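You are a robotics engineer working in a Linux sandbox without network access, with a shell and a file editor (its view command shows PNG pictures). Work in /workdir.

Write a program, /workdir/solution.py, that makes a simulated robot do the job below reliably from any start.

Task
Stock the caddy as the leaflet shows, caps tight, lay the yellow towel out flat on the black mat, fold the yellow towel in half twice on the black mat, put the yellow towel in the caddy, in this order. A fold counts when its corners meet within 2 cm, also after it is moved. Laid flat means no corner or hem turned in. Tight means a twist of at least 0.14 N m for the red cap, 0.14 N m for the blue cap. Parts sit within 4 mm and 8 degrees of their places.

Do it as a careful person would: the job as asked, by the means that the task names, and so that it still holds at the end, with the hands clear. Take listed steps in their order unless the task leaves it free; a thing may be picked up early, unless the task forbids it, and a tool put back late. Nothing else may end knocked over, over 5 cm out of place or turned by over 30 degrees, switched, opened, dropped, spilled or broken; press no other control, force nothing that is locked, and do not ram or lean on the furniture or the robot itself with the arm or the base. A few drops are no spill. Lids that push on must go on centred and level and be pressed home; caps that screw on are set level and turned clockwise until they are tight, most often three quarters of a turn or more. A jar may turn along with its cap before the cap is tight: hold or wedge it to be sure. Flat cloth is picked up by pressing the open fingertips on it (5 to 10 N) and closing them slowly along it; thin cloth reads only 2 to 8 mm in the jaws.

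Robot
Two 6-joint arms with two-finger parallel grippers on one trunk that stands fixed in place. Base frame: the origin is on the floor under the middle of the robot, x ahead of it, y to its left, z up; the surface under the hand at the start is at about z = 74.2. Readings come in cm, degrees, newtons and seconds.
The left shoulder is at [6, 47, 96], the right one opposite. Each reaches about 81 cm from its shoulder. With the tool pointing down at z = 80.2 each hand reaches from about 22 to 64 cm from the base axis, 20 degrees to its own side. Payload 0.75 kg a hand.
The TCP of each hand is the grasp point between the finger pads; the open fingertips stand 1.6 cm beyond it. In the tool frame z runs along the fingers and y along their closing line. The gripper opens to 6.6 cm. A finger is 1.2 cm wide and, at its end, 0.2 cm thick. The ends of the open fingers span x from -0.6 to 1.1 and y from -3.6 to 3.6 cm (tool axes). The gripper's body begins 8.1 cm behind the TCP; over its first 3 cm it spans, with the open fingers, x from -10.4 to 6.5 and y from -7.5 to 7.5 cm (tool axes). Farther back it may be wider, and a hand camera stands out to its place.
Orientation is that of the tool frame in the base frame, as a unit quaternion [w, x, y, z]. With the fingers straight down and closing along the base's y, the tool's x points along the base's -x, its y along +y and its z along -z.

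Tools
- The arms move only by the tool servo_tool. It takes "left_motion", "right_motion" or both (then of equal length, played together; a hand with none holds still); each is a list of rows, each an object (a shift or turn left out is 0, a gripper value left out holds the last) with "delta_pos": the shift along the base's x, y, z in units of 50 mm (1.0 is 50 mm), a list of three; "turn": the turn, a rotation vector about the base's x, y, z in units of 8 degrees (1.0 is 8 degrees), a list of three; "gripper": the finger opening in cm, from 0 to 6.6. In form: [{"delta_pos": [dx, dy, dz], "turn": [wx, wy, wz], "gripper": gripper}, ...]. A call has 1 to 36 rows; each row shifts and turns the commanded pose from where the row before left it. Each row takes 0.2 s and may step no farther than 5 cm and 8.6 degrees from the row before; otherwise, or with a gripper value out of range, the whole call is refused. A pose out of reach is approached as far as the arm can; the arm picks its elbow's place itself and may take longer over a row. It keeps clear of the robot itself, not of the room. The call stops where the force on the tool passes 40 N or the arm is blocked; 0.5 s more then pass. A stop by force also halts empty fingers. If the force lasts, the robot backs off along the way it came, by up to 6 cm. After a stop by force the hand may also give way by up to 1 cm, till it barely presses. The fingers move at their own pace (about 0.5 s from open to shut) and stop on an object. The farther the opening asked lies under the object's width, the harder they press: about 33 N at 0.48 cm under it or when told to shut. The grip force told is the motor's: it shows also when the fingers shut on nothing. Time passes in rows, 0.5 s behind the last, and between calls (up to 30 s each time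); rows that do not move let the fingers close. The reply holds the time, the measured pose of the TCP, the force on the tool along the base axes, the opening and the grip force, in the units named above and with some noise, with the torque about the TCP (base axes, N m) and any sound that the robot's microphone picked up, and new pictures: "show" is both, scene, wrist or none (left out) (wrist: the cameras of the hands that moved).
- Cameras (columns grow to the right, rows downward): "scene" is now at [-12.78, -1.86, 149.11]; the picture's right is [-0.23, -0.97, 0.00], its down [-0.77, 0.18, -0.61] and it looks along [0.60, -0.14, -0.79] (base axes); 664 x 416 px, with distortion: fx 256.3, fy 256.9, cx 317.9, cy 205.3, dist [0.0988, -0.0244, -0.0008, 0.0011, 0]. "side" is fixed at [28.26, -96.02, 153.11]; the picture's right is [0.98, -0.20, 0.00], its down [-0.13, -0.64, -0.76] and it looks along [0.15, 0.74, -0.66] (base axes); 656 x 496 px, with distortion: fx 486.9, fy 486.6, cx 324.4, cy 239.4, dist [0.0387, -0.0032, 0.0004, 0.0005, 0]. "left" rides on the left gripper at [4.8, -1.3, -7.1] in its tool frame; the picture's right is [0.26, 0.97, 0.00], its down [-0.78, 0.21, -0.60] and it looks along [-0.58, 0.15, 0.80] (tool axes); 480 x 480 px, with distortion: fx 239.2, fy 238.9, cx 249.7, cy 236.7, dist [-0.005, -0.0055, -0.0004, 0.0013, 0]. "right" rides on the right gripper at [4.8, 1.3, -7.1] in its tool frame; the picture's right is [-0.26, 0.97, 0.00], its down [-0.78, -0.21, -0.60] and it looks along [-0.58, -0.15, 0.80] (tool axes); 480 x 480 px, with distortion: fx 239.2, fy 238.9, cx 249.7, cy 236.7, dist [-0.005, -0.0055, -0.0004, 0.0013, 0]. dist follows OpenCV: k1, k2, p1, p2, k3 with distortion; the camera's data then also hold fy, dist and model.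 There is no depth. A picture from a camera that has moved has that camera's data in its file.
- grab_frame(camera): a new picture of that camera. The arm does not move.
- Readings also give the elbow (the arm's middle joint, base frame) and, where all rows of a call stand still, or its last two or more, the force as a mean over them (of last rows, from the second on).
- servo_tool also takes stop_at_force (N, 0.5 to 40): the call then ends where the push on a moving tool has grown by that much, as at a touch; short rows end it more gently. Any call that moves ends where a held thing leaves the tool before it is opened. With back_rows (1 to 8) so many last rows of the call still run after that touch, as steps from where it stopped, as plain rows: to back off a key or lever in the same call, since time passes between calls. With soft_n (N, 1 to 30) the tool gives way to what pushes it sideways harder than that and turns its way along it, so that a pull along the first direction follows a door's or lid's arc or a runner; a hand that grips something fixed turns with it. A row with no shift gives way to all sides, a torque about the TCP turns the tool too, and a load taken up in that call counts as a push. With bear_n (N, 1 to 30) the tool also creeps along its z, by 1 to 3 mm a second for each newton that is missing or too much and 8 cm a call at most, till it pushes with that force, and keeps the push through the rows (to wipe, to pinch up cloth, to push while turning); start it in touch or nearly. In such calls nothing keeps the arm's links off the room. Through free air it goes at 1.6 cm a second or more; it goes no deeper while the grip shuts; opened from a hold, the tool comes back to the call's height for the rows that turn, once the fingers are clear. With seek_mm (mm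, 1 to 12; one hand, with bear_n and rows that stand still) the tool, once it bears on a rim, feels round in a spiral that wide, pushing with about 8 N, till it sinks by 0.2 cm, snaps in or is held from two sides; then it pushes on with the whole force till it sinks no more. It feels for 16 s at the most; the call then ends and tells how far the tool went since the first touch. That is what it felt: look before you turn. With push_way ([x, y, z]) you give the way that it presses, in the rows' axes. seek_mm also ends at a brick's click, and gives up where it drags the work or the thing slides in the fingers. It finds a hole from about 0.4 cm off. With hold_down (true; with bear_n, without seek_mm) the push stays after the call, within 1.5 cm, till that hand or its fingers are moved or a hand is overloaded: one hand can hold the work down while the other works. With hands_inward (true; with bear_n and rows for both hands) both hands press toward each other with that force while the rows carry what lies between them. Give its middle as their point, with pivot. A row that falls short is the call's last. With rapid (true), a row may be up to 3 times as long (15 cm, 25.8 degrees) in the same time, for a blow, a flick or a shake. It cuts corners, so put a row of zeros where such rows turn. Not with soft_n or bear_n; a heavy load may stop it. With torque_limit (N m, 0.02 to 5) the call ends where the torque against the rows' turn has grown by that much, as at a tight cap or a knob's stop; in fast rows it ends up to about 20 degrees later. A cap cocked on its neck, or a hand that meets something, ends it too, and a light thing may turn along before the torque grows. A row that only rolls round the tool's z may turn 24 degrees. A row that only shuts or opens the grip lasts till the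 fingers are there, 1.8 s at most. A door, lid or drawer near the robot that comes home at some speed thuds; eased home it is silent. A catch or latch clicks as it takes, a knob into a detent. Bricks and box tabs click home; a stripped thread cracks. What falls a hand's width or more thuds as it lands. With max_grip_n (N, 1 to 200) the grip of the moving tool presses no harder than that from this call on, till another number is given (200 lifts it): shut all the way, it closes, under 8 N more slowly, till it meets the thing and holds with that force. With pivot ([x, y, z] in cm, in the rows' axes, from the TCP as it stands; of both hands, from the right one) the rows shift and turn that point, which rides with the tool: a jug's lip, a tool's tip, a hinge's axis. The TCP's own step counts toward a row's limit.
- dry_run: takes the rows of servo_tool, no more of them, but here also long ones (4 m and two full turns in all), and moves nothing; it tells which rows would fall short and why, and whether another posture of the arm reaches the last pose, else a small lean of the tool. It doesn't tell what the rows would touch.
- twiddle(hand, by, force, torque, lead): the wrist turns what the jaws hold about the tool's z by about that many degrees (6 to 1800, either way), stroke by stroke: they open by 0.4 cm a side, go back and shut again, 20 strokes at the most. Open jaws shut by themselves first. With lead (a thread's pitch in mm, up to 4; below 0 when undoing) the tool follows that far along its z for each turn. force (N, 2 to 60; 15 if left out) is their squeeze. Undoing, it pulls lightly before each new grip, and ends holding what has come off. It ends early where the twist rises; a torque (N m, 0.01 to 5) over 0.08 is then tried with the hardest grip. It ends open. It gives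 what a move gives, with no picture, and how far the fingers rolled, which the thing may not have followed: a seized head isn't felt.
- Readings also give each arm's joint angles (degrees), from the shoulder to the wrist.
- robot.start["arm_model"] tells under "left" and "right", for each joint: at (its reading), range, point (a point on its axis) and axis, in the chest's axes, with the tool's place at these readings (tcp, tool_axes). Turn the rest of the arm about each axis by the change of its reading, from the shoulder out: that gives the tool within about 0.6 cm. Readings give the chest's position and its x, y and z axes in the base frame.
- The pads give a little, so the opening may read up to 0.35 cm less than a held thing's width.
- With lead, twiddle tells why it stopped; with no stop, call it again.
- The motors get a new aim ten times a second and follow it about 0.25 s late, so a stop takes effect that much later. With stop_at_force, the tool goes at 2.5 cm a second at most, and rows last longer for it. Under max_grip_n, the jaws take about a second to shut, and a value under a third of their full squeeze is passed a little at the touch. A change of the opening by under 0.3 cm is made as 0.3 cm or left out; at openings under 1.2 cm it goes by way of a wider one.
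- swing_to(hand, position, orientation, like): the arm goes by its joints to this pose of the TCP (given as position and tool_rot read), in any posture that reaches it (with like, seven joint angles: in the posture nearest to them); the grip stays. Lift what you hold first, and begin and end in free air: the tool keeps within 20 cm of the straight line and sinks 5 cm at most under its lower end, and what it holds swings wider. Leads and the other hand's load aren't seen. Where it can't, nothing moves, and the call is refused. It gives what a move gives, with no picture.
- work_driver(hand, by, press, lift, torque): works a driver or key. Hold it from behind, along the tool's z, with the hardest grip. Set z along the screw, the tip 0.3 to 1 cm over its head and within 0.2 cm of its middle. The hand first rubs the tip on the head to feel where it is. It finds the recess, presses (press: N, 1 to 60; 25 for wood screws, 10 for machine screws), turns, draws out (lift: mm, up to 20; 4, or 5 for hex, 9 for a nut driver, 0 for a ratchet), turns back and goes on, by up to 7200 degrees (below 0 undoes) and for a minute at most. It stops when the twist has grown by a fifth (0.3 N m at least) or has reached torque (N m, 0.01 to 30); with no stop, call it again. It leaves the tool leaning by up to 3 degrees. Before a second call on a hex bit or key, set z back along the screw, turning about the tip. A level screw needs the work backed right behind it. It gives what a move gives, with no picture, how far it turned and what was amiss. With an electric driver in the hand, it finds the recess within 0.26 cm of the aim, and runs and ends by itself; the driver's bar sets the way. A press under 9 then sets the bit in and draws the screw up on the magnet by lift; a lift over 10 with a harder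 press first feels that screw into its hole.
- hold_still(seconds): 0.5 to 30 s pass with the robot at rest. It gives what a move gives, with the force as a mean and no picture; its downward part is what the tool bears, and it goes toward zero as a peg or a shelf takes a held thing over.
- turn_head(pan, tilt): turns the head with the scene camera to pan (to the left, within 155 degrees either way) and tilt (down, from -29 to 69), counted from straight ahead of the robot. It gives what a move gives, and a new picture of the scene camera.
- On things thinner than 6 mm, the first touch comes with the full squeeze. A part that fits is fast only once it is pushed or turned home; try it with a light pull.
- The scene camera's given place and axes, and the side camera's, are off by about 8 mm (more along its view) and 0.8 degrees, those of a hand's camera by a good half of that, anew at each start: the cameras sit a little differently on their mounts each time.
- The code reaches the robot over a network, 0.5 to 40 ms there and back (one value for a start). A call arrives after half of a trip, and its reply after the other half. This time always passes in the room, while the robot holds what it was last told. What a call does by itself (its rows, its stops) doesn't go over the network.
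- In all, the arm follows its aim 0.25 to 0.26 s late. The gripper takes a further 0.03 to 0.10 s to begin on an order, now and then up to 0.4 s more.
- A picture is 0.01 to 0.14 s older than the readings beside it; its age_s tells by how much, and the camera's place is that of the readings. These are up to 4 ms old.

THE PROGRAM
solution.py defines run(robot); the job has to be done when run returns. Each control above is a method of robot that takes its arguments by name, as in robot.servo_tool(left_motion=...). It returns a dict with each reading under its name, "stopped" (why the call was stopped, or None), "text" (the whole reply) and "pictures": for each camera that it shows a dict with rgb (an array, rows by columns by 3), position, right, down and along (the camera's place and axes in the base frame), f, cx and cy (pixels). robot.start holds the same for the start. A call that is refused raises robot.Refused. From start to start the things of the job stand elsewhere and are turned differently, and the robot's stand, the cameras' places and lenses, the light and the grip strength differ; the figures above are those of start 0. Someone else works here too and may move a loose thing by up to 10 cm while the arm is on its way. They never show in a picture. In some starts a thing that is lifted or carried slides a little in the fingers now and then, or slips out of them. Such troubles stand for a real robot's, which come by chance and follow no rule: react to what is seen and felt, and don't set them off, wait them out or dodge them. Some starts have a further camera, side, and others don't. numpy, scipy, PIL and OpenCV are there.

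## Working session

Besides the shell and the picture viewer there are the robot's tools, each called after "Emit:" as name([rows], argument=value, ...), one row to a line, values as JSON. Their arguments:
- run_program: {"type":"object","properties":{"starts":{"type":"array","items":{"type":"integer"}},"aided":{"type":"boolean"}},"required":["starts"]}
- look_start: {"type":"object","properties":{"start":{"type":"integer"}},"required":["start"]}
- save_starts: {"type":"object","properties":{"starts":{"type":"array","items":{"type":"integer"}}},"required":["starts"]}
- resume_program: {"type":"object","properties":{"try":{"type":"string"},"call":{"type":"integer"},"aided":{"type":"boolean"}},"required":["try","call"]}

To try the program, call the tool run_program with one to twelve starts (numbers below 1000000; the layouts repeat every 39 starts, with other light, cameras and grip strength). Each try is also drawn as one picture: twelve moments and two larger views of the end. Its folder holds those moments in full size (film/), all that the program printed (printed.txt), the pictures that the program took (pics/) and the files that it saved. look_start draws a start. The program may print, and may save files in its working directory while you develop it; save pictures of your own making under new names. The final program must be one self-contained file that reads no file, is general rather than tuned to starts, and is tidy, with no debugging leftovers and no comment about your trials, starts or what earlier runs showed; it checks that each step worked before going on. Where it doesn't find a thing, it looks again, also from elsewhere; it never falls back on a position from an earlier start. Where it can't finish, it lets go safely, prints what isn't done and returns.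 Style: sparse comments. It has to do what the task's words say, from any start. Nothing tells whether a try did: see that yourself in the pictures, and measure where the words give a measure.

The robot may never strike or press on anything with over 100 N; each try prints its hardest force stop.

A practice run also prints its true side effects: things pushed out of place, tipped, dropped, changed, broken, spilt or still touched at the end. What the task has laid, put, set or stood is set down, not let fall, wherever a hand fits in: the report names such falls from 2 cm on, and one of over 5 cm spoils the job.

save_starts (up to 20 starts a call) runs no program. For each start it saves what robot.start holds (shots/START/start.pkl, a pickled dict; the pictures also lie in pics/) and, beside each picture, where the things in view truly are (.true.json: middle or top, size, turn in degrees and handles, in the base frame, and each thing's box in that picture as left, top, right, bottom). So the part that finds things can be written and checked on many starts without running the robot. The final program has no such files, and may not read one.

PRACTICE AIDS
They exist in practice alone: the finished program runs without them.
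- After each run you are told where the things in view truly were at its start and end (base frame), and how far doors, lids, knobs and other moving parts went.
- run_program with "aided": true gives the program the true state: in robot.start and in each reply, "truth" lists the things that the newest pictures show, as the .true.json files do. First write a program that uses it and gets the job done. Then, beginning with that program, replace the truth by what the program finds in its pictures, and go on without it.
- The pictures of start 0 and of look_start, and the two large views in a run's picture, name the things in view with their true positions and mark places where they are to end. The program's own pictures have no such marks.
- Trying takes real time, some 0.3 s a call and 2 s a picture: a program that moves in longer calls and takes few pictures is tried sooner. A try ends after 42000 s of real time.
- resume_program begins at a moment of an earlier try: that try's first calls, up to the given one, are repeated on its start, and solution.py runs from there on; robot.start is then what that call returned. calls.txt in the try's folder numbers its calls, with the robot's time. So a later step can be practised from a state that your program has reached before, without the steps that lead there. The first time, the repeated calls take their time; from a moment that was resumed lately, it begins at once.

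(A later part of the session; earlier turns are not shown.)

```bash
cd /workdir && cat src/20_vision.py src/30_rig.py
```

```text
# ---------------------------------------------------------------- pictures

def colour_cast(rgb):
    """The camera's tint, taken from the dark grey things in a picture."""
    pixels = cv2.blur(rgb, (3, 3)).reshape(-1, 3)[::5].astype(np.float32)
    tint = np.log(pixels + 4)
    tint -= tint.mean(1, keepdims=True)
    tint = tint[(pixels.mean(1) > 20) & (pixels.mean(1) < 100)]
    cast = np.zeros(3, np.float32)
    for tolerance in (0.2, 0.1, 0.06):
        cast = np.median(tint[abs(tint - cast).max(1) < tolerance], 0)
    return cast


class View:
    """A picture, the pose of its camera, and maps of how much each pixel is of each colour."""

    def __init__(self, picture, pose, cast):
        self.pose = pose
        self.K = np.array([[picture["f"], 0, picture["cx"]],
                           [0, picture.get("fy", picture["f"]), picture["cy"]], [0, 0, 1.0]])
        self.dist = np.array(picture.get("dist", [0.0] * 5), float)
        rgb = cv2.GaussianBlur(picture["rgb"].astype(np.float32), (0, 0), 0.7)
        self.rgb = rgb = (rgb + 4) / np.exp(cast)
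        self.clear = np.ones(rgb.shape[:2], np.float32)
        r, g, b = rgb[..., 0], rgb[..., 1], rgb[..., 2]
        warm, cool, light = np.log(r / g), np.log(b / g), rgb.mean(2)
        self.share = {
            "green": ramp(np.minimum(-0.55 * warm, -cool), 0.04, 0.11),
            "yellow": ramp(-cool, 0.3, 0.55) * ramp(warm, -0.2, -0.05) * ramp(warm, 0.65, 0.45),
            "red": ramp(warm, 0.2, 0.45) * ramp(cool, -0.55, -0.35),
            "blue": ramp(cool, 0.12, 0.28),
        }
        plain = 1 - np.minimum(sum(self.share.values()), 1)
        self.share["white"] = plain * ramp(light, 105, 140)
        self.share["dark"] = plain - self.share["white"]
        self.field = {"light": light, "white": rgb.min(2), "red": r - (g + b) / 2, "blue": b - (r + g) / 2,
                      "yellow": (r + g) / 2 - b, "not green": (r + b) / 2 - g, "shade": -light}

    def project(self, points, pose=None):
        c = (pose or self.pose).local(np.atleast_2d(points))
        depth = np.maximum(c[..., 2], 1e-3)
        x, y = c[..., 0] / depth, c[..., 1] / depth
        k1, k2, p1, p2, k3 = self.dist
        r2 = np.minimum(x * x + y * y, 3.0)
        scale = 1 + r2 * (k1 + r2 * (k2 + r2 * k3))
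        u = x * scale + 2 * p1 * x * y + p2 * (r2 + 2 * x * x)
        v = y * scale + p1 * (r2 + 2 * y * y) + 2 * p2 * x * y
        return np.stack([u * self.K[0, 0] + self.K[0, 2], v * self.K[1, 1] + self.K[1, 2]], -1)

    def rays(self, pixels):
        flat = cv2.undistortPointsIter(np.asarray(pixels, float).reshape(-1, 1, 2), self.K, self.dist,
                                       None, None, (3, 30, 1e-8)).reshape(-1, 2)
        return np.column_stack([flat, np.ones(len(flat))]) @ self.pose.R.T

    def on_plane(self, pixels, z):
        rays = self.rays(pixels)
        return self.pose.p + rays * ((z - self.pose.p[2]) / rays[:, 2])[:, None]

    def hide(self, points, margin):
        mask = np.zeros(self.clear.shape, np.uint8)
        pixels = np.clip(self.project(points), -4000, 4000).astype(np.int32)
        cv2.fillConvexPoly(mask, cv2.convexHull(pixels), 1)
        self.clear[cv2.dilate(mask, np.ones((2 * margin + 1,) * 2)) > 0] = 0

    def hide_fingers(self, hand, width):
        back = FINGER[[1, 2]] + 2.75 * (FINGER[[0, 3]] - FINGER[[1, 2]])
        for side in (1, -1):
            self.hide(hand.at((np.vstack([FINGER, back]) + vec(0, width / 2, 0)) * vec(1, side, 1)), 4)


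class Chart:
    """A grid on the table, onto which pictures are laid as if seen from above."""

    def __init__(self, low, high, cell):
        self.low, self.cell = vec(*low[:2]), cell
        axes = [np.arange(low[i], high[i], cell) for i in (0, 1)]
        self.xy = np.stack(np.meshgrid(*axes, indexing="ij"), -1)

    def lay(self, view, image, z):
        points = np.dstack([self.xy, np.full(self.xy.shape[:2], z)])
        pixels = np.clip(view.project(points), -9, 9999).astype(np.float32)
        return cv2.remap((image * view.clear).astype(np.float32), pixels, None, cv2.INTER_LINEAR)

    def mean(self, image, outer, inner=-1.0):
        reach = int(outer / self.cell) + 1
        radius = np.hypot(*np.mgrid[-reach:reach + 1, -reach:reach + 1]) * self.cell
        kernel = ((radius <= outer) & (radius > inner)).astype(np.float32)
        return cv2.filter2D(image, -1, kernel / kernel.sum(), borderType=cv2.BORDER_CONSTANT)

    def peak(self, score):
        index = np.unravel_index(score.argmax(), score.shape)
        return self.xy[index], float(score[index])

    def distance(self, point):
        return np.linalg.norm(self.xy - point[:2], axis=2)


WORKTOP = Chart((14, -88), (72, 58), 0.4)


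# ---------------------------------------------------------------- fitting outlines to edges

def outline(view, field, points, pose=None):
    """An edge with `field` high on its left, as (view, field, pixels, outward normals)."""
    pixels = view.project(points, pose)
    along = np.gradient(pixels, axis=0)
    along /= np.linalg.norm(along, axis=1, keepdims=True) + 1e-9
    return view, field, pixels, np.column_stack([-along[:, 1], along[:, 0]])


def silhouette(view, field, points, count=60):
    pixels, normals = view.project(points), circle(1, count=count)[:, :2]
    return view, field, pixels[(pixels @ normals.T).argmax(0)], normals


def edge_hits(view, field, pixels, normals, reach):
    steps = np.arange(-reach, reach + 0.01, 0.5)
    probes = pixels[:, None] + normals[:, None] * steps[None, :, None]
    where = [probes[..., 1], probes[..., 0]]
    fall = -np.gradient(map_coordinates(view.field[field], where, order=1, mode="nearest"), axis=1)
    clear = map_coordinates(view.clear, where, order=0) > 0
    fall[~clear] = 0
    rows, best = np.arange(len(pixels)), np.clip(fall.argmax(1), 1, len(steps) - 2)
    before, top, after = (fall[rows, best + k] for k in (-1, 0, 1))
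    offset = steps[best] + 0.5 * np.clip(0.5 * (before - after) / (before - 2 * top + after - 1e-9), -1, 1)
    return pixels + normals * offset[:, None], top > 1.2, clear[:, len(steps) // 2]


def fit_edges(model, spread, reaches):
    """Finds the parameters, near zero, at which model(parameters) lies on the pictures' edges.

    Also returns the share of the visible outline that found its edge."""
    spread = np.array(spread, float)
    x = np.zeros(len(spread))
    for reach in reaches:
        edges = model(x)
        normals = np.vstack([edge[3] for edge in edges])
        hits, found, visible = map(np.concatenate, zip(*(edge_hits(*edge, reach) for edge in edges)))
        scale = max(reach / 6, 0.4)

        def misses(trial):
            return ((np.vstack([edge[2] for edge in model(trial)]) - hits) * normals).sum(1)[found]

        for _ in range(4):
            miss = misses(x)
            slopes = np.column_stack([misses(x + step) - miss for step in np.diag(spread * 0.01)]) / 0.01
            weighted = slopes.T / (scale ** 2 + miss ** 2) * 0.2
            x = x - spread * np.linalg.solve(weighted @ slopes + np.eye(len(x)), weighted @ miss + x / spread)
    return x, float((abs(misses(x)) < 1.3).sum() / max(visible.sum(), 20))


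def fit_mount(view, width):
    """Where a hand's camera truly sits, from the fingers in its picture (view in the tool frame)."""
    def model(shift):
        camera, edges = view.pose.shifted(start + shift), []
        for side in (1, -1):
            corners = ((FINGER + vec(0, width / 2, 0)) * vec(1, side, 1))[::side]
            for a, b, count in zip(corners, corners[1:], (14, 5, 14)):
                edges.append(outline(view, "shade", line(a, b, count, 1.1 / count), camera))
        return edges

    light = np.log(cv2.GaussianBlur(view.field["light"], (0, 0), 1.3) + 10)
    slope = np.dstack([cv2.Sobel(light, cv2.CV_32F, 1, 0), cv2.Sobel(light, cv2.CV_32F, 0, 1)])
    shifts = np.mgrid[-36:37:2, -36:37:2].reshape(2, -1).T
    start, options = np.zeros(3), []
    for depth in np.arange(-1.8, 1.81, 0.2):
        edges = model(view.pose.R[:, 2] * depth)
        pixels, normals = (np.vstack([edge[k] for edge in edges]) for k in (2, 3))
        q = np.clip(np.round(pixels + shifts[:, None]).astype(int), 0, vec(*light.shape[::-1]).astype(int) - 1)
        score = np.clip((slope[q[..., 1], q[..., 0]] * normals).sum(2), -0.6, 0.6).sum(1)
        across = -shifts[score.argmax()] / view.K[0, 0] * (9.3 - depth)
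        options.append((score.max(), view.pose.R @ vec(*across, depth)))
    start = max(options, key=lambda option: option[0])[1]
    return view.pose.shifted(start + fit_edges(model, [0.5] * 3, (7, 5, 3, 2.5))[0])


# ---------------------------------------------------------------- finding the rigid things

def spot_mat(view):
    chart = Chart((10, -75), (100, 40), 0.5)
    green, dark = (chart.lay(view, view.share[k], MAT_TOP) for k in ("green", "dark"))
    rows, columns = (int(side / chart.cell) for side in MAT_SIZE)

    def box(image, grow):
        size = (columns + grow, rows + grow)
        return cv2.boxFilter(image, -1, size, normalize=False, borderType=cv2.BORDER_CONSTANT)

    rim = 8 * (rows + columns)
    place, score = chart.peak((box(green, 8) - box(green, 0)) / rim + (box(dark - green, 0) - box(dark - green, -8)) / rim)
    return upright(at_height(place, MAT_TOP)) if score > 0.6 else None


def mat_edges(view, mat, camera):
    corners = mat.at(np.array([[-1, -1, 0], [1, -1, 0], [1, 1, 0], [-1, 1, 0]]) * vec(*MAT_SIZE, 0) / 2)
    return [outline(view, "not green", line(corners[k - 1], corners[k], 40), camera) for k in range(4)]


def spot_wells(view, chart=WORKTOP):
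    scores = {}
    for colour in COLOURS:
        paint = chart.lay(view, view.share[colour], CADDY_TOP)
        scores[colour] = chart.mean(paint, RING_OUTER, RING_INNER) - chart.mean(paint, 1.8) - chart.mean(paint, 4.8, 3.9)
    pairs = []
    for first, second in (COLOURS, COLOURS[::-1]):
        one, score = chart.peak(scores[first])
        other, more = chart.peak(scores[second] * (abs(chart.distance(one) - RING_SPACING) < 1.2))
        pairs.append((min(score, more), {first: at_height(one, CADDY_TOP), second: at_height(other, CADDY_TOP)}))
    score, wells = max(pairs, key=lambda pair: pair[0])
    return wells if score > 0.2 else None


def spot_caps(view, chart=WORKTOP):
    """Where the wells are, told by the caps on their bottles."""
    paints = {colour: chart.lay(view, view.share[colour], CADDY_FLOOR + BOTTLE_HEIGHT) for colour in COLOURS}
    peaks = {colour: chart.peak(chart.mean(paint, 1.9) - chart.mean(paint, 4.0, 3.1)) for colour, paint in paints.items()}
    wells = {colour: at_height(place, CADDY_TOP) for colour, (place, score) in peaks.items() if score > 0.7}
    return wells if len(wells) == 2 and abs(span(*wells.values()) - RING_SPACING) < 1.5 else None


def fit_well(view, colour, guess, reaches=(12, 7, 4, 2.5)):
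    def model(shift):
        return [outline(view, colour, guess + shift + circle(RING_OUTER)),
                outline(view, colour, guess + shift + circle(RING_INNER)[::-1])]

    shift, quality = fit_edges(model, (0.8, 0.8, 0.3), reaches)
    return guess + shift, quality


def cap_scores(view, chart, colour):
    paint = chart.lay(view, view.share[colour], TABLE + 0.6 * CAP_HEIGHT)
    white = chart.lay(view, view.share["white"], TABLE + 0.6 * CAP_HEIGHT)
    return chart.mean(paint, 1.9) - chart.mean(paint, 4.0, 3.1) - 0.7 * chart.mean(white, 3.0)


def bottle_scores(view, chart, colour):
    white, paint = view.share["white"], view.share[colour]
    other = view.share[COLOURS[1 - COLOURS.index(colour)]]
    shoulder = chart.lay(view, white, TABLE + SHOULDER_HEIGHT + 0.5)
    top = chart.mean(shoulder, 2.2, 1.2) - chart.mean(shoulder, 4.6, 3.4)
    body = chart.mean(chart.lay(view, white + paint, TABLE + 2.0), 2.2)
    label = chart.mean(chart.lay(view, paint - other, TABLE + 2.5), 2.8)
    return np.minimum(top + 0.15, body) * ramp(label, -0.03, 0.05)


def part_edges(view, part, foot, facing=None):
    """`facing` is the bearing, in the part's own frame, of the side on which its label shows."""
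    if part.kind == "cap":
        points = np.vstack([circle(CAP_RADIUS, z, 120) for z in (0, CAP_HEIGHT)])
        return [silhouette(view, part.colour, foot.at(points))]
    profile = ((BOTTLE_RADIUS, 0.2), (BOTTLE_RADIUS, SHOULDER_HEIGHT), (NECK_RADIUS, BOTTLE_HEIGHT))
    edges = [silhouette(view, "white", foot.at(np.vstack([circle(r, z, 120) for r, z in profile]))),
             outline(view, "shade", foot.at(circle(MOUTH_RADIUS, BOTTLE_HEIGHT)))]
    if facing is not None:
        band = [BOTTLE_RADIUS * heading(facing + a) + LABEL_HEIGHT * UP for a in np.linspace(40, -40, 24)]
        edges.append(outline(view, part.colour, foot.at(band)))
    return edges


def fit_part(view, part, guess, spread=(0.8, 0.8, 0.3, 0.05, 0.05), reach=0.8):
    """The pose of a part's foot, from its outline. `spread`: shifts and tilts along the guess's axes."""
    pivot = min(part.height, SHOULDER_HEIGHT) * UP
    camera = guess.local(view.pose.p)
    facing = bearing(camera) if span(camera, pivot) > 3.8 else None

    def foot(x):
        return guess.carry(placing(pivot, pivot + x[:3], rot(x[3], x[4], 0)))

    reaches = [max(view.K[0, 0] / norm(camera - pivot) * reach * k, 2.5) for k in (1, 0.6, 0.35, 0.18, 0.08)]
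    x, quality = fit_edges(lambda x: part_edges(view, part, foot(x), facing), spread, reaches)
    return foot(x), quality


class Part:
    def __init__(self, colour, kind):
        self.colour, self.kind, self.name = colour, kind, f"{colour} {kind}"
        self.radius, self.height = (CAP_RADIUS, CAP_HEIGHT) if kind == "cap" else (BOTTLE_RADIUS, BOTTLE_HEIGHT)
        self.place = None
        self.done = False

    def fills(self, arm):
        return abs(arm.width + 0.15 - 2 * self.radius) < 0.55

    def spot(self, view, chart=WORKTOP):
        place, score = chart.peak((cap_scores if self.kind == "cap" else bottle_scores)(view, chart, self.colour))
        self.score = score  #dbg
        return at_height(place, TABLE) if score > 0.5 else None


# ---------------------------------------------------------------- the robot

def camera_pose(picture):
    axes = np.column_stack([picture["right"], picture["down"], picture["along"]])
    return Pose(vec(*picture["position"]), Rotation.from_matrix(axes).as_matrix())


class Arm:
    """`read` and `aim` are poses as the motors count them; all others are true poses."""

    def __init__(self, name, side):
        self.name, self.side, self.shoulder = name, side, vec(6, 47 * side, 96)
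        self.offsets, self.drift = np.zeros(6), np.zeros(6)
        self.mount = self.cast = self.read = self.aim = self.width = None
        self.parked = Pose(vec(22, 54 * side, 106), tool(15 * side))

    def joints(self, pose):
        wrist = pose.p - HAND * pose.R[:, 2] - self.shoulder
        d = min(norm(wrist), UPPER_ARM + FOREARM - 1e-6)
        inner = math.degrees(math.acos((UPPER_ARM ** 2 + d * d - FOREARM ** 2) / (2 * UPPER_ARM * d)))
        bend = math.degrees(math.acos((d * d - UPPER_ARM ** 2 - FOREARM ** 2) / (2 * UPPER_ARM * FOREARM)))
        upper = math.degrees(math.atan2(math.hypot(*wrist[:2]), wrist[2])) - inner
        hand = (rot(0, 0, bearing(wrist)) @ rot(0, upper + bend, 0)).T @ pose.R
        roll, pitch = bearing(hand[:, 2]), math.degrees(math.acos(np.clip(hand[2, 2], -1, 1)))
        if abs(roll) > 90:
            roll, pitch = wrap(roll + 180), -pitch
        twist = bearing(((rot(0, 0, roll) @ rot(0, pitch, 0)).T @ hand)[:, 0])
        return vec(bearing(wrist), upper - UPPER_ARM_BEND, bend + UPPER_ARM_BEND, roll, pitch, twist)

    def forward(self, q):
        upper, fore = (rot(0, 0, q[0]) @ rot(0, angle, 0) for angle in (q[1] + UPPER_ARM_BEND, q[1] + q[2]))
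        R = fore @ rot(0, 0, q[3]) @ rot(0, q[4], 0) @ rot(0, 0, q[5])
        return Pose(self.shoulder + UPPER_ARM * upper[:, 2] + FOREARM * fore[:, 2] + HAND * R[:, 2], R)

    @property
    def pose(self):
        return self.forward(self.joints(self.read) + self.offsets)

    def reaches(self, pose):
        q, clear = self.joints(pose), not (pose.at(BODY)[:, [0, 2]] < PLATFORM).all(1).any()
        return clear and -95 < q[1] < 66 and 32 < q[2] < 165 and 12 < q[4] < 120 and abs(q[5]) < 165

    def outward(self, point):
        return bearing(point - self.shoulder)

    def facing(self, point, lean=0.0, turn=0.0, local=0 * TIP, slant=0 * UP):
        """The pose with `local` at `point` and the lean nearest to `lean` that is in reach."""
        way = self.outward(point)
        for angle in lean + np.array(sorted(range(-16, 96, 2), key=abs)):
            tilt = slant + angle * heading(way)
            pose = placing(local, point, rot(*np.cross(tilt, UP)) @ tool(way + turn))
            if self.reaches(pose):
                return pose
        raise Failure(f"the {self.name} hand can't reach that far")

    def standing(self, point, yaw, best=6, into=0.0, dip=0.0):
        """The pose with both fingertips at `point` that faces as nearly `yaw` as the reach allows, and its cost.

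        It is tilted by `dip`, so that the finger toward the bearing `into` stands higher than the other."""
        options = [(abs(wrap(turn, 180)) + 0.8 * abs(lean - best) + 20 * (abs(turn) > 90), turn, lean)
                   for turn in range(-180, 180, 10) for lean in range(-30, 37, 3)
                   if abs(wrap(yaw + turn - self.outward(point))) < 150]
        for cost, turn, lean in sorted(options):
            pose = placing(TIP, point, rot(*dip * heading(into - 90)) @ tool(yaw + turn, lean))
            if self.reaches(pose) and self.reaches(pose.raised(7)):
                return pose, cost
        return None, math.inf


class Rig:
    def __init__(self, robot):
        self.robot = robot
        self.arms = self.left, self.right = Arm("left", 1), Arm("right", -1)
        self.scene_error, self.scene_cast = np.zeros(6), None
        self.note(robot.start)
        for arm in self.arms:
            arm.aim = arm.read

    def note(self, reply):
        for arm in self.arms:
            w, x, y, z = reply[arm.name + "_tool_rot"]
            arm.read = Pose(vec(*reply[arm.name + "_position"]), Rotation.from_quat([x, y, z, w]).as_matrix())
            arm.width = reply[arm.name + "_grip_width"]
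        return reply

    def play(self, rows, **options):
        count = len(next(iter(rows.values())))
        for first in range(0, count, 36):
            motions = {arm.name + "_motion": rows[arm][first:first + 36] for arm in rows}
            reply = self.note(self.robot.servo_tool(**motions, **options))
            LOG[-1]["aim"] = {arm.name: tuple(arm.aim) for arm in self.arms}  #dbg
            if reply["stopped"]:
                break
        for arm in rows:
            if reply["stopped"] or f"{arm.name} hand out of reach" in reply["text"]:
                note("RESYNC", arm.name, reply["stopped"] or [s for s in reply["text"].split("\n") if "out of reach" in s])  #dbg
                arm.aim = arm.read
            elif "bear_n" in options:
                arm.aim = Pose(at_height(arm.aim.p, arm.read.p[2]), arm.aim.R)
        return reply

    def command(self, paths, step=4.5, grip=None, **options):
        """Takes the arms, in step with each other, through poses as the motors count them."""
        rows = {arm: [] for arm in paths}
        for goals in zip(*paths.values()):
            legs = [(goal.p - arm.aim.p, rotvec(goal.R @ arm.aim.R.T)) for arm, goal in zip(paths, goals)]
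            sweep = 24.0 if options.get("rapid") else 8.4
            count = max(max(1, math.ceil(norm(shift) / step), math.ceil(norm(turn) / sweep)) for shift, turn in legs)
            for arm, goal, (shift, turn) in zip(paths, goals, legs):
                row = {"delta_pos": (shift / count / 5).tolist(), "turn": (turn / count / 8).tolist()}
                if grip is not None:
                    row["gripper"] = grip
                rows[arm] += [row] * count
                way = arm.joints(goal) - arm.joints(arm.aim)
                arm.aim, arm.drift = goal, np.clip(arm.drift + way / (JOINT_SLACK + 0.01), -1, 1)
        reply = self.play(rows, **options)
        if reply["stopped"] and not {"bear_n", "torque_limit", "stop_at_force"} & set(options):
            raise Failure(reply["stopped"])
        return reply

    def move(self, paths, **options):
        return self.command({arm: [arm.forward(arm.joints(pose) - arm.offsets) for pose in path]
                             for arm, path in paths.items()}, **options)

    def steer(self, goals, **options):
        """Moves each joint by what is left of its way, and by its slack where it turns round."""
        aims = {}
        for arm, goal in goals.items():
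            way = arm.joints(goal) - arm.offsets - arm.joints(arm.read)
            slack = JOINT_SLACK * (np.sign(way) - arm.drift) * 0.6 * (abs(way) > 0.15)
            aims[arm] = [arm.forward(arm.joints(arm.aim) + way + slack)]
        return self.command(aims, **options)

    def descend(self, goals, *rises):
        for rise in rises:
            if rise == rises[-1] or any(arm.pose.p[2] > goal.p[2] + rise + 0.2 for arm, goal in goals.items()):
                self.steer({arm: goal.raised(rise) for arm, goal in goals.items()}, step=2.0)

    def settle(self, goals, tolerance, tries=3):
        for _ in range(tries):
            if max(norm(goal.p - arm.pose.p) for arm, goal in goals.items()) > tolerance:
                self.steer(goals)

    def travel(self, goals, height, **options):
        """Up, across at no less than `height`, and down."""
        paths = {}
        for arm, goal in goals.items():
            start, end = (pose.raised(max(height - pose.p[2], 0)) for pose in (arm.pose, goal))
            start, end = (pose if arm.reaches(pose) else arm.facing(pose.p) for pose in (start, end))
            middle = Pose((start.p + end.p) / 2, arm.forward((arm.joints(start) + arm.joints(end)) / 2).R)
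            paths[arm] = [start, middle, end, goal, goal]
        self.move(paths, **options)
        for arm in goals:
            arm.aim = arm.aim.nudged(0.5 * arm.aim.to(arm.read))

    def jaws(self, arms, *widths, **options):
        return self.play({arm: [{"gripper": float(width)} for width in widths] for arm in arms}, **options)

    def press(self, arms, force, rows, **options):
        return self.play({arm: [{"delta_pos": [0, 0, 0]}] * rows for arm in arms}, bear_n=force, push_way=DOWN, **options)

    def park(self, *arms, **options):
        goals = {arm: arm.parked for arm in arms if norm(arm.pose.p - arm.parked.p) > 4}
        if goals:
            self.travel(goals, 96, **options)

    def picture(self, camera):
        return self.robot.grab_frame(camera=camera)["pictures"][camera]

    def look(self, arm, hide_fingers=True):
        view = View(self.picture(arm.name), arm.pose.carry(arm.mount), arm.cast)
        if hide_fingers:
            view.hide_fingers(arm.pose, arm.width)
        return view

    def overview(self):
        picture = self.picture("scene")
        return View(picture, camera_pose(picture).nudged(self.scene_error), self.scene_cast)

    def search(self, find, name):
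        """Looks over the worktop from the head, then from the hands, till find(view) gives something."""
        self.park(*self.arms)
        found = find(self.overview())
        for arm, y in ((self.left, 30), (self.left, 8), (self.right, -18), (self.right, -48)):
            if found is None:
                self.travel({arm: arm.facing(vec(40, y, 106))}, 96)
                found = find(self.look(arm))
                self.park(arm)
        if found is None:
            raise Failure(f"the {name} is not in sight")
        return found

    def calibrate(self):
        """Finds the mat, and from its edges how far the joints and the cameras are off."""
        self.move({arm: [arm.pose.raised(8), arm.parked] for arm in self.arms}, grip=WIDE_OPEN)
        for pan, tilt in ((-25, 40), (15, 40), (-6, 48))[::-1]:
            picture = self.note(self.robot.turn_head(pan=pan, tilt=tilt))["pictures"]["scene"]
            self.scene_cast = colour_cast(picture["rgb"])
            scene = View(picture, camera_pose(picture), self.scene_cast)
            mat = spot_mat(scene)
            if mat:
                break
        else:
            raise Failure("the black mat is not in sight")
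        shots = [shot for arm in self.arms for shot in self.shots_of_mat(arm, mat)]

        def model(x):
            placed = upright(mat.p + vec(x[0], x[1], 0), x[2])
            edges = mat_edges(scene, placed, scene.pose.nudged(x[3:9]))
            for arm, q, view in shots:
                offsets = x[9:15] if arm is self.left else x[15:21]
                edges += mat_edges(view, placed, arm.forward(q + offsets).carry(arm.mount))
            return edges

        spread = [2, 2, 1.5] + [0.9] * 6 + [0.7, 1, 1, 1.5, 1.5, 4] * 2
        x, quality = fit_edges(model, spread, (40, 30, 20, 12, 7, 4, 3))
        note("cal", x, quality, mat.p + vec(x[0], x[1], 0) - truth("black mat", "top"))  #dbg
        self.scene_error, self.left.offsets, self.right.offsets = x[3:9], x[9:15], x[15:21]
        return upright(mat.p + vec(x[0], x[1], 0), x[2])

    def shots_of_mat(self, arm, mat):
        taken = []
        for swing, turn, z in ((-8, 20, 101), (10, -20, 95), (0, 0, 90)):
            way = heading(arm.outward(mat.p) + swing * arm.side)
            point = at_height(arm.shoulder + way * min(span(mat.p, arm.shoulder) - 8, 50), z)
            self.travel({arm: arm.facing(point, -8, turn * arm.side)}, 96)
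            taken.append((arm.read, self.picture(arm.name)))
        self.park(arm)
        read, picture = taken[0]
        rgb = np.mean([shot["rgb"] for _, shot in taken], 0).astype(np.uint8)
        arm.cast = colour_cast(np.vstack([shot["rgb"] for _, shot in taken]))
        arm.mount = fit_mount(View({**picture, "rgb": rgb}, read.relative(camera_pose(picture)), arm.cast), arm.width)
        note("mount", arm.name, arm.mount.p)  #dbg
        shots = []
        for read, picture in taken:
            view = View(picture, read.carry(arm.mount), arm.cast)
            view.hide_fingers(read, arm.width)
            shots.append((arm, arm.joints(read), view))
        return shots
```

```bash
cd /workdir && cat src/40_parts.py
```

```text
# ---------------------------------------------------------------- bottles and caps

GRIP = {"bottle": vec(0.15, 0, 0), "cap": vec(0.0, 0, 0)}
GRIP_HEIGHT = {"bottle": 6.0, "cap": 1.9}
CARRY_HEIGHT, TWIST_HEIGHT = 93.0, 2.35
TIGHT, SEATED = 0.22, 4.1


class Stocker:
    def __init__(self, rig, mat):
        self.rig, self.mat = rig, mat
        self.parts = [Part(colour, kind) for kind in ("bottle", "cap") for colour in COLOURS]
        self.wells = rig.search(spot_wells, "caddy")
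        self.mouths, self.cloth, self.load = {}, np.zeros((0, 2)), None

    def survey(self):
        self.rig.park(*self.rig.arms)
        view = self.rig.overview()
        for part in self.parts:
            if not part.done:
                part.place = part.spot(view)
                note("survey", part.name, part.place is None or part.place - foot_of(part), part.score)  #dbg
        self.cloth = WORKTOP.xy[WORKTOP.lay(view, view.share["yellow"], TABLE + 1) > 0.5]

    def clearance(self, point, part):
        gaps = [span(point, other.place) - other.radius for other in self.parts
                if other is not part and other.place is not None]
        return min(gaps + [np.linalg.norm(self.cloth - point[:2], axis=1).min(initial=20) + 1])

    def grasp_axes(self, arm, part):
        options = []
        for turn in range(-90, 91, 15):
            pose = arm.facing(part.place + GRIP_HEIGHT[part.kind] * UP, 0, turn)
            room = min(self.clearance(pose.at(vec(0, y, 0)), part) for y in (-4.5, 4.5))
            options.append((abs(turn) * (0.01 + abs(pose.R[2, 1])) - min(room, 2.5), pose.R))
        return min(options, key=lambda option: option[0])[1]

    def find_in_hand(self, arm, part, held):
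        """The part's pose in the tool frame, and the picture, with the hand and the part hidden."""
        if not part.fills(arm):
            raise Failure(f"the {part.name} is not in the fingers")
        view, spread = self.rig.look(arm, hide_fingers=False), (0.4, 0.15, 0.4, 1, 4)
        guess = arm.pose.carry(held)
        foot, quality = fit_part(view, part, guess, spread, 0.15)
        q0 = quality  #dbg
        if quality < 0.8:
            pivot = GRIP_HEIGHT[part.kind] * UP
            for drop, tilt in ((0, 0), (0.6, 0), (1.2, 0), (0.3, 12), (0.3, -12)):
                slid = guess.carry(placing(pivot, pivot - drop * UP, rot(0, tilt, 0)))
                other, better = fit_part(view, part, slid, spread, 0.5)
                if better > quality + 0.1:
                    foot, quality = other, better
        note("hand", arm.name, part.name, arm.width, arm.pose.relative(foot).p, rotvec(foot.R.T @ upright(foot.p, bearing(foot.R[:, 0])).R)[:2], q0, quality, "err", foot.p - foot_of(part))  #dbg
        view.hide_fingers(arm.pose, arm.width)
        view.hide(foot.at(np.vstack([circle(part.radius, z) for z in (0, min(part.height, SHOULDER_HEIGHT))])), 3)
        self.load = arm, part, arm.pose.relative(foot)
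        return self.load[2], view

    def pick(self, arm, part):
        rig = self.rig
        for _ in range(4):
            R, expected = self.grasp_axes(arm, part), part.place
            above = placing(vec(-2.5, 0, 0), expected + (part.height + 6) * UP, R)
            rig.travel({arm: above if arm.reaches(above) else arm.facing(above.p)}, CARRY_HEIGHT, grip=WIDE_OPEN)
            view = rig.look(arm)
            part.place = part.spot(view, Chart(expected - 13, expected + 13, 0.25))
            if part.place is None:
                raise Failure(f"the {part.name} is not where it was")
            foot, quality = fit_part(view, part, upright(part.place))
            note("above", arm.name, part.name, "coarse", part.place - foot.p, part.score, "err", foot.p - foot_of(part), quality)  #dbg
            if span(foot.p, expected) > 2.5:
                continue
            rig.descend({arm: placing(GRIP[part.kind], foot.p, R)}, part.height + 2.8)
            foot, quality = fit_part(rig.look(arm), part, upright(foot.p, bearing(R[:, 0])), reach=0.5)
            note("hover", foot.p - foot_of(part), quality)  #dbg
            if quality > 0.55:
                break
        else:
            raise Failure(f"the {part.name} won't stay put")
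        grasp = placing(GRIP[part.kind], foot.p + GRIP_HEIGHT[part.kind] * UP, R)
        rig.descend({arm: grasp}, 1.0, 0.0)
        note("grasp", arm.pose.to(grasp))  #dbg
        rig.settle({arm: grasp}, 0.2)
        rig.jaws([arm], 0, max_grip_n=25)
        held = arm.pose.relative(foot)
        held = Pose(held.p * vec(1, 0, 1), held.R)
        rig.move({arm: [grasp.raised(3)]}, step=1.5)
        return self.find_in_hand(arm, part, held)[0]

    def holding(self, arm, held, foot, yaw):
        """The hand's pose that stands the held part upright with its foot at `foot`."""
        R = Rotation.align_vectors([UP], [arm.pose.R @ held.R[:, 2]])[0].as_matrix() @ arm.pose.R
        return placing(held.p, foot, rot(0, 0, yaw - bearing(R[:, 1]) + 90) @ R)

    def let_go(self, arm, part, rise):
        self.load = None
        self.rig.jaws([arm], 2 * part.radius + 0.6, WIDE_OPEN)
        self.rig.move({arm: [arm.pose.raised(rise)]}, step=2.5)

    def put_down(self, arm, part, held):
        """Stands the held part on a free spot that both hands reach."""
        rig = self.rig
        spots = [vec(x, y, TABLE) for x in range(27, 40) for y in range(-12, 7)]

        def cost(spot):
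            margins = vec(*MAT_SIZE) / 2 - abs(self.mat.local(spot)[:2])
            return (max(span(spot, one.shoulder) for one in rig.arms) + 5 * max(7.5 - self.clearance(spot, part), 0)
                    + 50 * (abs(margins[1]) < 3.2 or margins[0] < 4.5))

        spot = min(spots, key=cost)
        if abs(self.mat.local(spot)[1]) < MAT_SIZE[1] / 2:
            spot = at_height(spot, MAT_TOP)
        rig.travel({arm: self.holding(arm, held, spot + 3 * UP, arm.outward(spot))}, CARRY_HEIGHT)
        held = self.find_in_hand(arm, part, held)[0]
        rig.descend({arm: self.holding(arm, held, spot, arm.outward(spot))}, 1.0, -0.1)
        part.place = at_height(arm.pose.carry(held).p, TABLE)
        note("put", arm.pose.carry(held).p - spot)  #dbg
        self.let_go(arm, part, part.height)
        rig.park(arm)

    def fetch(self, part):
        left, right = self.rig.arms
        if part.place is None:
            part.place = self.rig.search(part.spot, part.name)
        if not right.reaches(Pose(part.place + 9 * UP, tool(right.outward(part.place)))):
            self.put_down(left, part, self.pick(left, part))
        return self.pick(right, part)

    def seat_bottle(self, part, held):
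        rig, arm, well = self.rig, self.rig.right, self.wells[part.colour]
        yaw = arm.outward(well)
        rig.travel({arm: self.holding(arm, held, well + 6 * UP, yaw)}, CARRY_HEIGHT)
        held, view = self.find_in_hand(arm, part, held)
        well, quality = fit_well(view, part.colour, well, (20, 12, 7, 4, 2.5))
        note("well", well - well_of(part), quality)  #dbg
        if quality < 0.5:
            raise Failure("the caddy is not where it was")
        rig.descend({arm: self.holding(arm, held, well, yaw)}, 3.8, 2.2)
        held, view = self.find_in_hand(arm, part, held)
        well, quality = fit_well(view, part.colour, well, (6, 4, 2.5))
        note("well", well - well_of(part), quality, "off", arm.pose.carry(held).p - well, "true", foot_of(part) - well_of(part))  #dbg
        goal = {arm: self.holding(arm, held, well, yaw)}
        rig.descend(goal, 1.1, 0.3, -0.6)
        note("down", arm.pose.carry(held).p - well)  #dbg
        for seek in (4, 7):
            if well[2] - arm.pose.carry(held).p[2] < 0.35:
                rig.press([arm], 8, 12, seek_mm=seek)
                note("seek", seek, arm.pose.carry(held).p - well)  #dbg
        if well[2] - arm.pose.carry(held).p[2] < 0.35:
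            raise Failure(f"the {part.name} doesn't enter its well")
        rig.command({arm: [arm.aim.raised(CADDY_FLOOR - 0.3 - arm.pose.carry(held).p[2])]}, step=0.8)
        foot = arm.pose.carry(self.find_in_hand(arm, part, held)[0]).p
        note("home", foot - well, LOG[-2]["reply"]["right_ft_force"])  #dbg
        if well[2] - foot[2] < 2.4:
            raise Failure(f"the {part.name} doesn't go down its well")
        self.let_go(arm, part, 7)
        foot, quality = fit_part(rig.look(arm), part, upright(foot))
        note("seated", foot.p - well, quality, "true", foot_of(part) - well_of(part), truth(part.colour + " sample bottle", "tilt"))  #dbg
        if quality < 0.4 or span(foot.p, well) > 0.8:
            raise Failure(f"the {part.name} doesn't stand in its well")
        self.wells[part.colour], self.mouths[part.colour] = well, foot.at(BOTTLE_HEIGHT * UP)

    def screw_cap(self, part, held):
        rig, arm, mouth = self.rig, self.rig.right, self.mouths[part.colour]
        bottle, yaw = Part(part.colour, "bottle"), arm.outward(mouth)
        rig.travel({arm: self.holding(arm, held, mouth + 8 * UP + 2.2 * heading(yaw), yaw)}, CARRY_HEIGHT)
        held, view = self.find_in_hand(arm, part, held)
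        foot, quality = fit_part(view, bottle, upright(mouth - BOTTLE_HEIGHT * UP))
        note("mouth", foot.at(BOTTLE_HEIGHT * UP) - mouth, quality)  #dbg
        mouth = foot.at(BOTTLE_HEIGHT * UP)
        goal = {arm: self.holding(arm, held, mouth, yaw)}
        for rise in (2.6, 1.4, 0.4, -0.6):
            rig.descend(goal, rise)
            note("down", rise, arm.pose.carry(held).p - mouth)  #dbg
        rig.press([arm], 6, 4)
        held = self.find_in_hand(arm, part, held)[0]
        note("on", arm.pose.carry(held).p - mouth, "true", foot_of(part) - foot_of(bottle), yaws(part))  #dbg
        if arm.pose.carry(held).p[2] > mouth[2] - 0.15:
            rig.press([arm], 6, 12, seek_mm=3)
            note("seek", arm.pose.carry(held).p - mouth)  #dbg
        if span(arm.pose.carry(held).p, mouth) > 0.7:
            raise Failure(f"the {part.name} doesn't sit on its bottle")
        self.load, part.done = None, True
        foot = self.tighten(arm, part, held)
        self.let_go(arm, part, 7)
        view = rig.look(arm)
        foot, quality = fit_part(view, part, upright(foot), (0.3, 0.3, 0.3, 3, 3), 0.5)
        well = fit_well(view, part.colour, self.wells[part.colour])[0]
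        note("capped", foot.p - well, foot.R[:2, 2], quality, "true", foot_of(part) - foot_of(bottle), foot_of(bottle) - well_of(part), yaws(part))  #dbg
        if quality < 0.4 or span(foot.p, well) > 1.0:
            raise Failure(f"the {part.name} doesn't sit on its bottle")

    def twist(self, arm, held, angle, force):
        """Turns the held cap clockwise about its axis while bearing on it; gives the torque."""
        cap, lag = arm.pose.carry(held), arm.joints(arm.aim) - arm.joints(arm.pose)
        path = [arm.forward(arm.joints(Pose(cap.p, cap.R @ rot(0, 0, -turn)).carry(cap.relative(arm.pose))) + lag)
                for turn in [0, *np.linspace(0, angle, math.ceil(angle / 8) + 1)]]
        reply = self.rig.command({arm: path}, bear_n=force, push_way=DOWN, hold_down=True)
        note("twist", angle, force, reply[arm.name + "_torque"][2], vec(*reply[arm.name + "_torque"][:2]), *np.round(reply[arm.name + "_ft_force"]).astype(int), arm.width, (reply["stopped"] or "")[:50], yaws(Part("red" if arm.pose.p[1] > np.mean([w[1] for w in self.wells.values()]) else "blue", "cap")))  #dbg
        return 0 if reply["stopped"] else reply[arm.name + "_torque"][2]

    def regrip(self, arm, part, held, roll):
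        """Takes the cap anew with the wrist at `roll`, and so high that the fingertips stay off the bottle's shoulder."""
        rig, guess, back = self.rig, arm.pose.carry(held).p, arm.joints(arm.aim)[5] - roll
        rig.jaws([arm], 6.0)
        rig.command({arm: [Pose(arm.aim.p + UP, arm.aim.R @ rot(0, 0, -back * k)) for k in (0.5, 1, 1)]}, rapid=True)
        yaw = bearing(arm.pose.R[:, 1]) - 90
        foot, quality = fit_part(rig.look(arm, False), part, upright(guess, yaw), (0.3, 0.3, 0.3, 1, 1), 0.5)
        foot = foot.p if quality > 0.5 else guess
        goal = {arm: Pose(foot + TWIST_HEIGHT * UP, tool(yaw))}
        rig.descend(goal, 0.0)
        rig.settle(goal, 0.15)
        rig.jaws([arm], 0)
        note("regrip", foot - guess, quality, foot[2] - self.wells[part.colour][2], arm.pose.local(foot), "true", foot_of(part) - foot_of(Part(part.colour, "bottle")), yaws(part))  #dbg
        if not part.fills(arm):
            raise Failure(f"the {part.name} is not in the fingers")
        return Pose(vec(0, 0, arm.pose.local(foot)[2]), tool(0))

    def tighten(self, arm, part, held):
        """Runs the cap down its two turns. Bearing on it then wedges the bottle in its well, so that it takes the twist."""
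        self.rig.jaws([arm], 0, max_grip_n=200)
        self.twist(arm, held, 150, 6)
        for _ in range(2):
            held = self.regrip(arm, part, held, -160)
            self.twist(arm, held, 304, 6)
        for force in (14, 16, 18, 20, 22, 24, 24):
            held = self.regrip(arm, part, held, -60)
            foot = arm.pose.carry(held).p
            torque = min(self.twist(arm, held, 40, force) for _ in range(2))
            note("tight", torque, foot[2] - self.wells[part.colour][2], arm.pose.at(TIP)[2] - foot[2])  #dbg
            if torque > TIGHT and foot[2] < self.wells[part.colour][2] + SEATED and arm.pose.at(TIP)[2] > foot[2] + 0.2:
                return foot
        raise Failure(f"the {part.name} doesn't get tight")

    def recover(self):
        if self.load and self.load[1].fills(self.load[0]):
            self.put_down(*self.load)
        self.load = None
        self.rig.jaws(self.rig.arms, WIDE_OPEN)
        self.survey()
        self.follow(spot_wells(self.rig.overview()))

    def follow(self, wells):
        """Takes over the places of the wells, if the caddy has been moved."""
        if wells and max(span(wells[colour], self.wells[colour]) for colour in COLOURS) > 3.5:
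            self.wells = wells

    def bay(self):
        self.follow(spot_caps(self.rig.overview()))
        red, blue = (self.wells[colour] for colour in COLOURS)
        return upright(at_height((red + blue) / 2, CADDY_FLOOR), bearing(red - blue) - 90).carry(upright(vec(-RINGS_TO_BAY, 0, 0)))

    def stock(self):
        self.survey()
        for part in self.parts:
            for tries_left in (3, 2, 1, 0):
                try:
                    (self.screw_cap if part.kind == "cap" else self.seat_bottle)(part, self.fetch(part))
                    break
                except Failure as failure:
                    note("FAIL", failure)  #dbg
                    self.recover()
                    if part.done or not tries_left:
                        raise
            part.place, part.done = self.wells[part.colour], True
            self.rig.park(self.rig.right)
```

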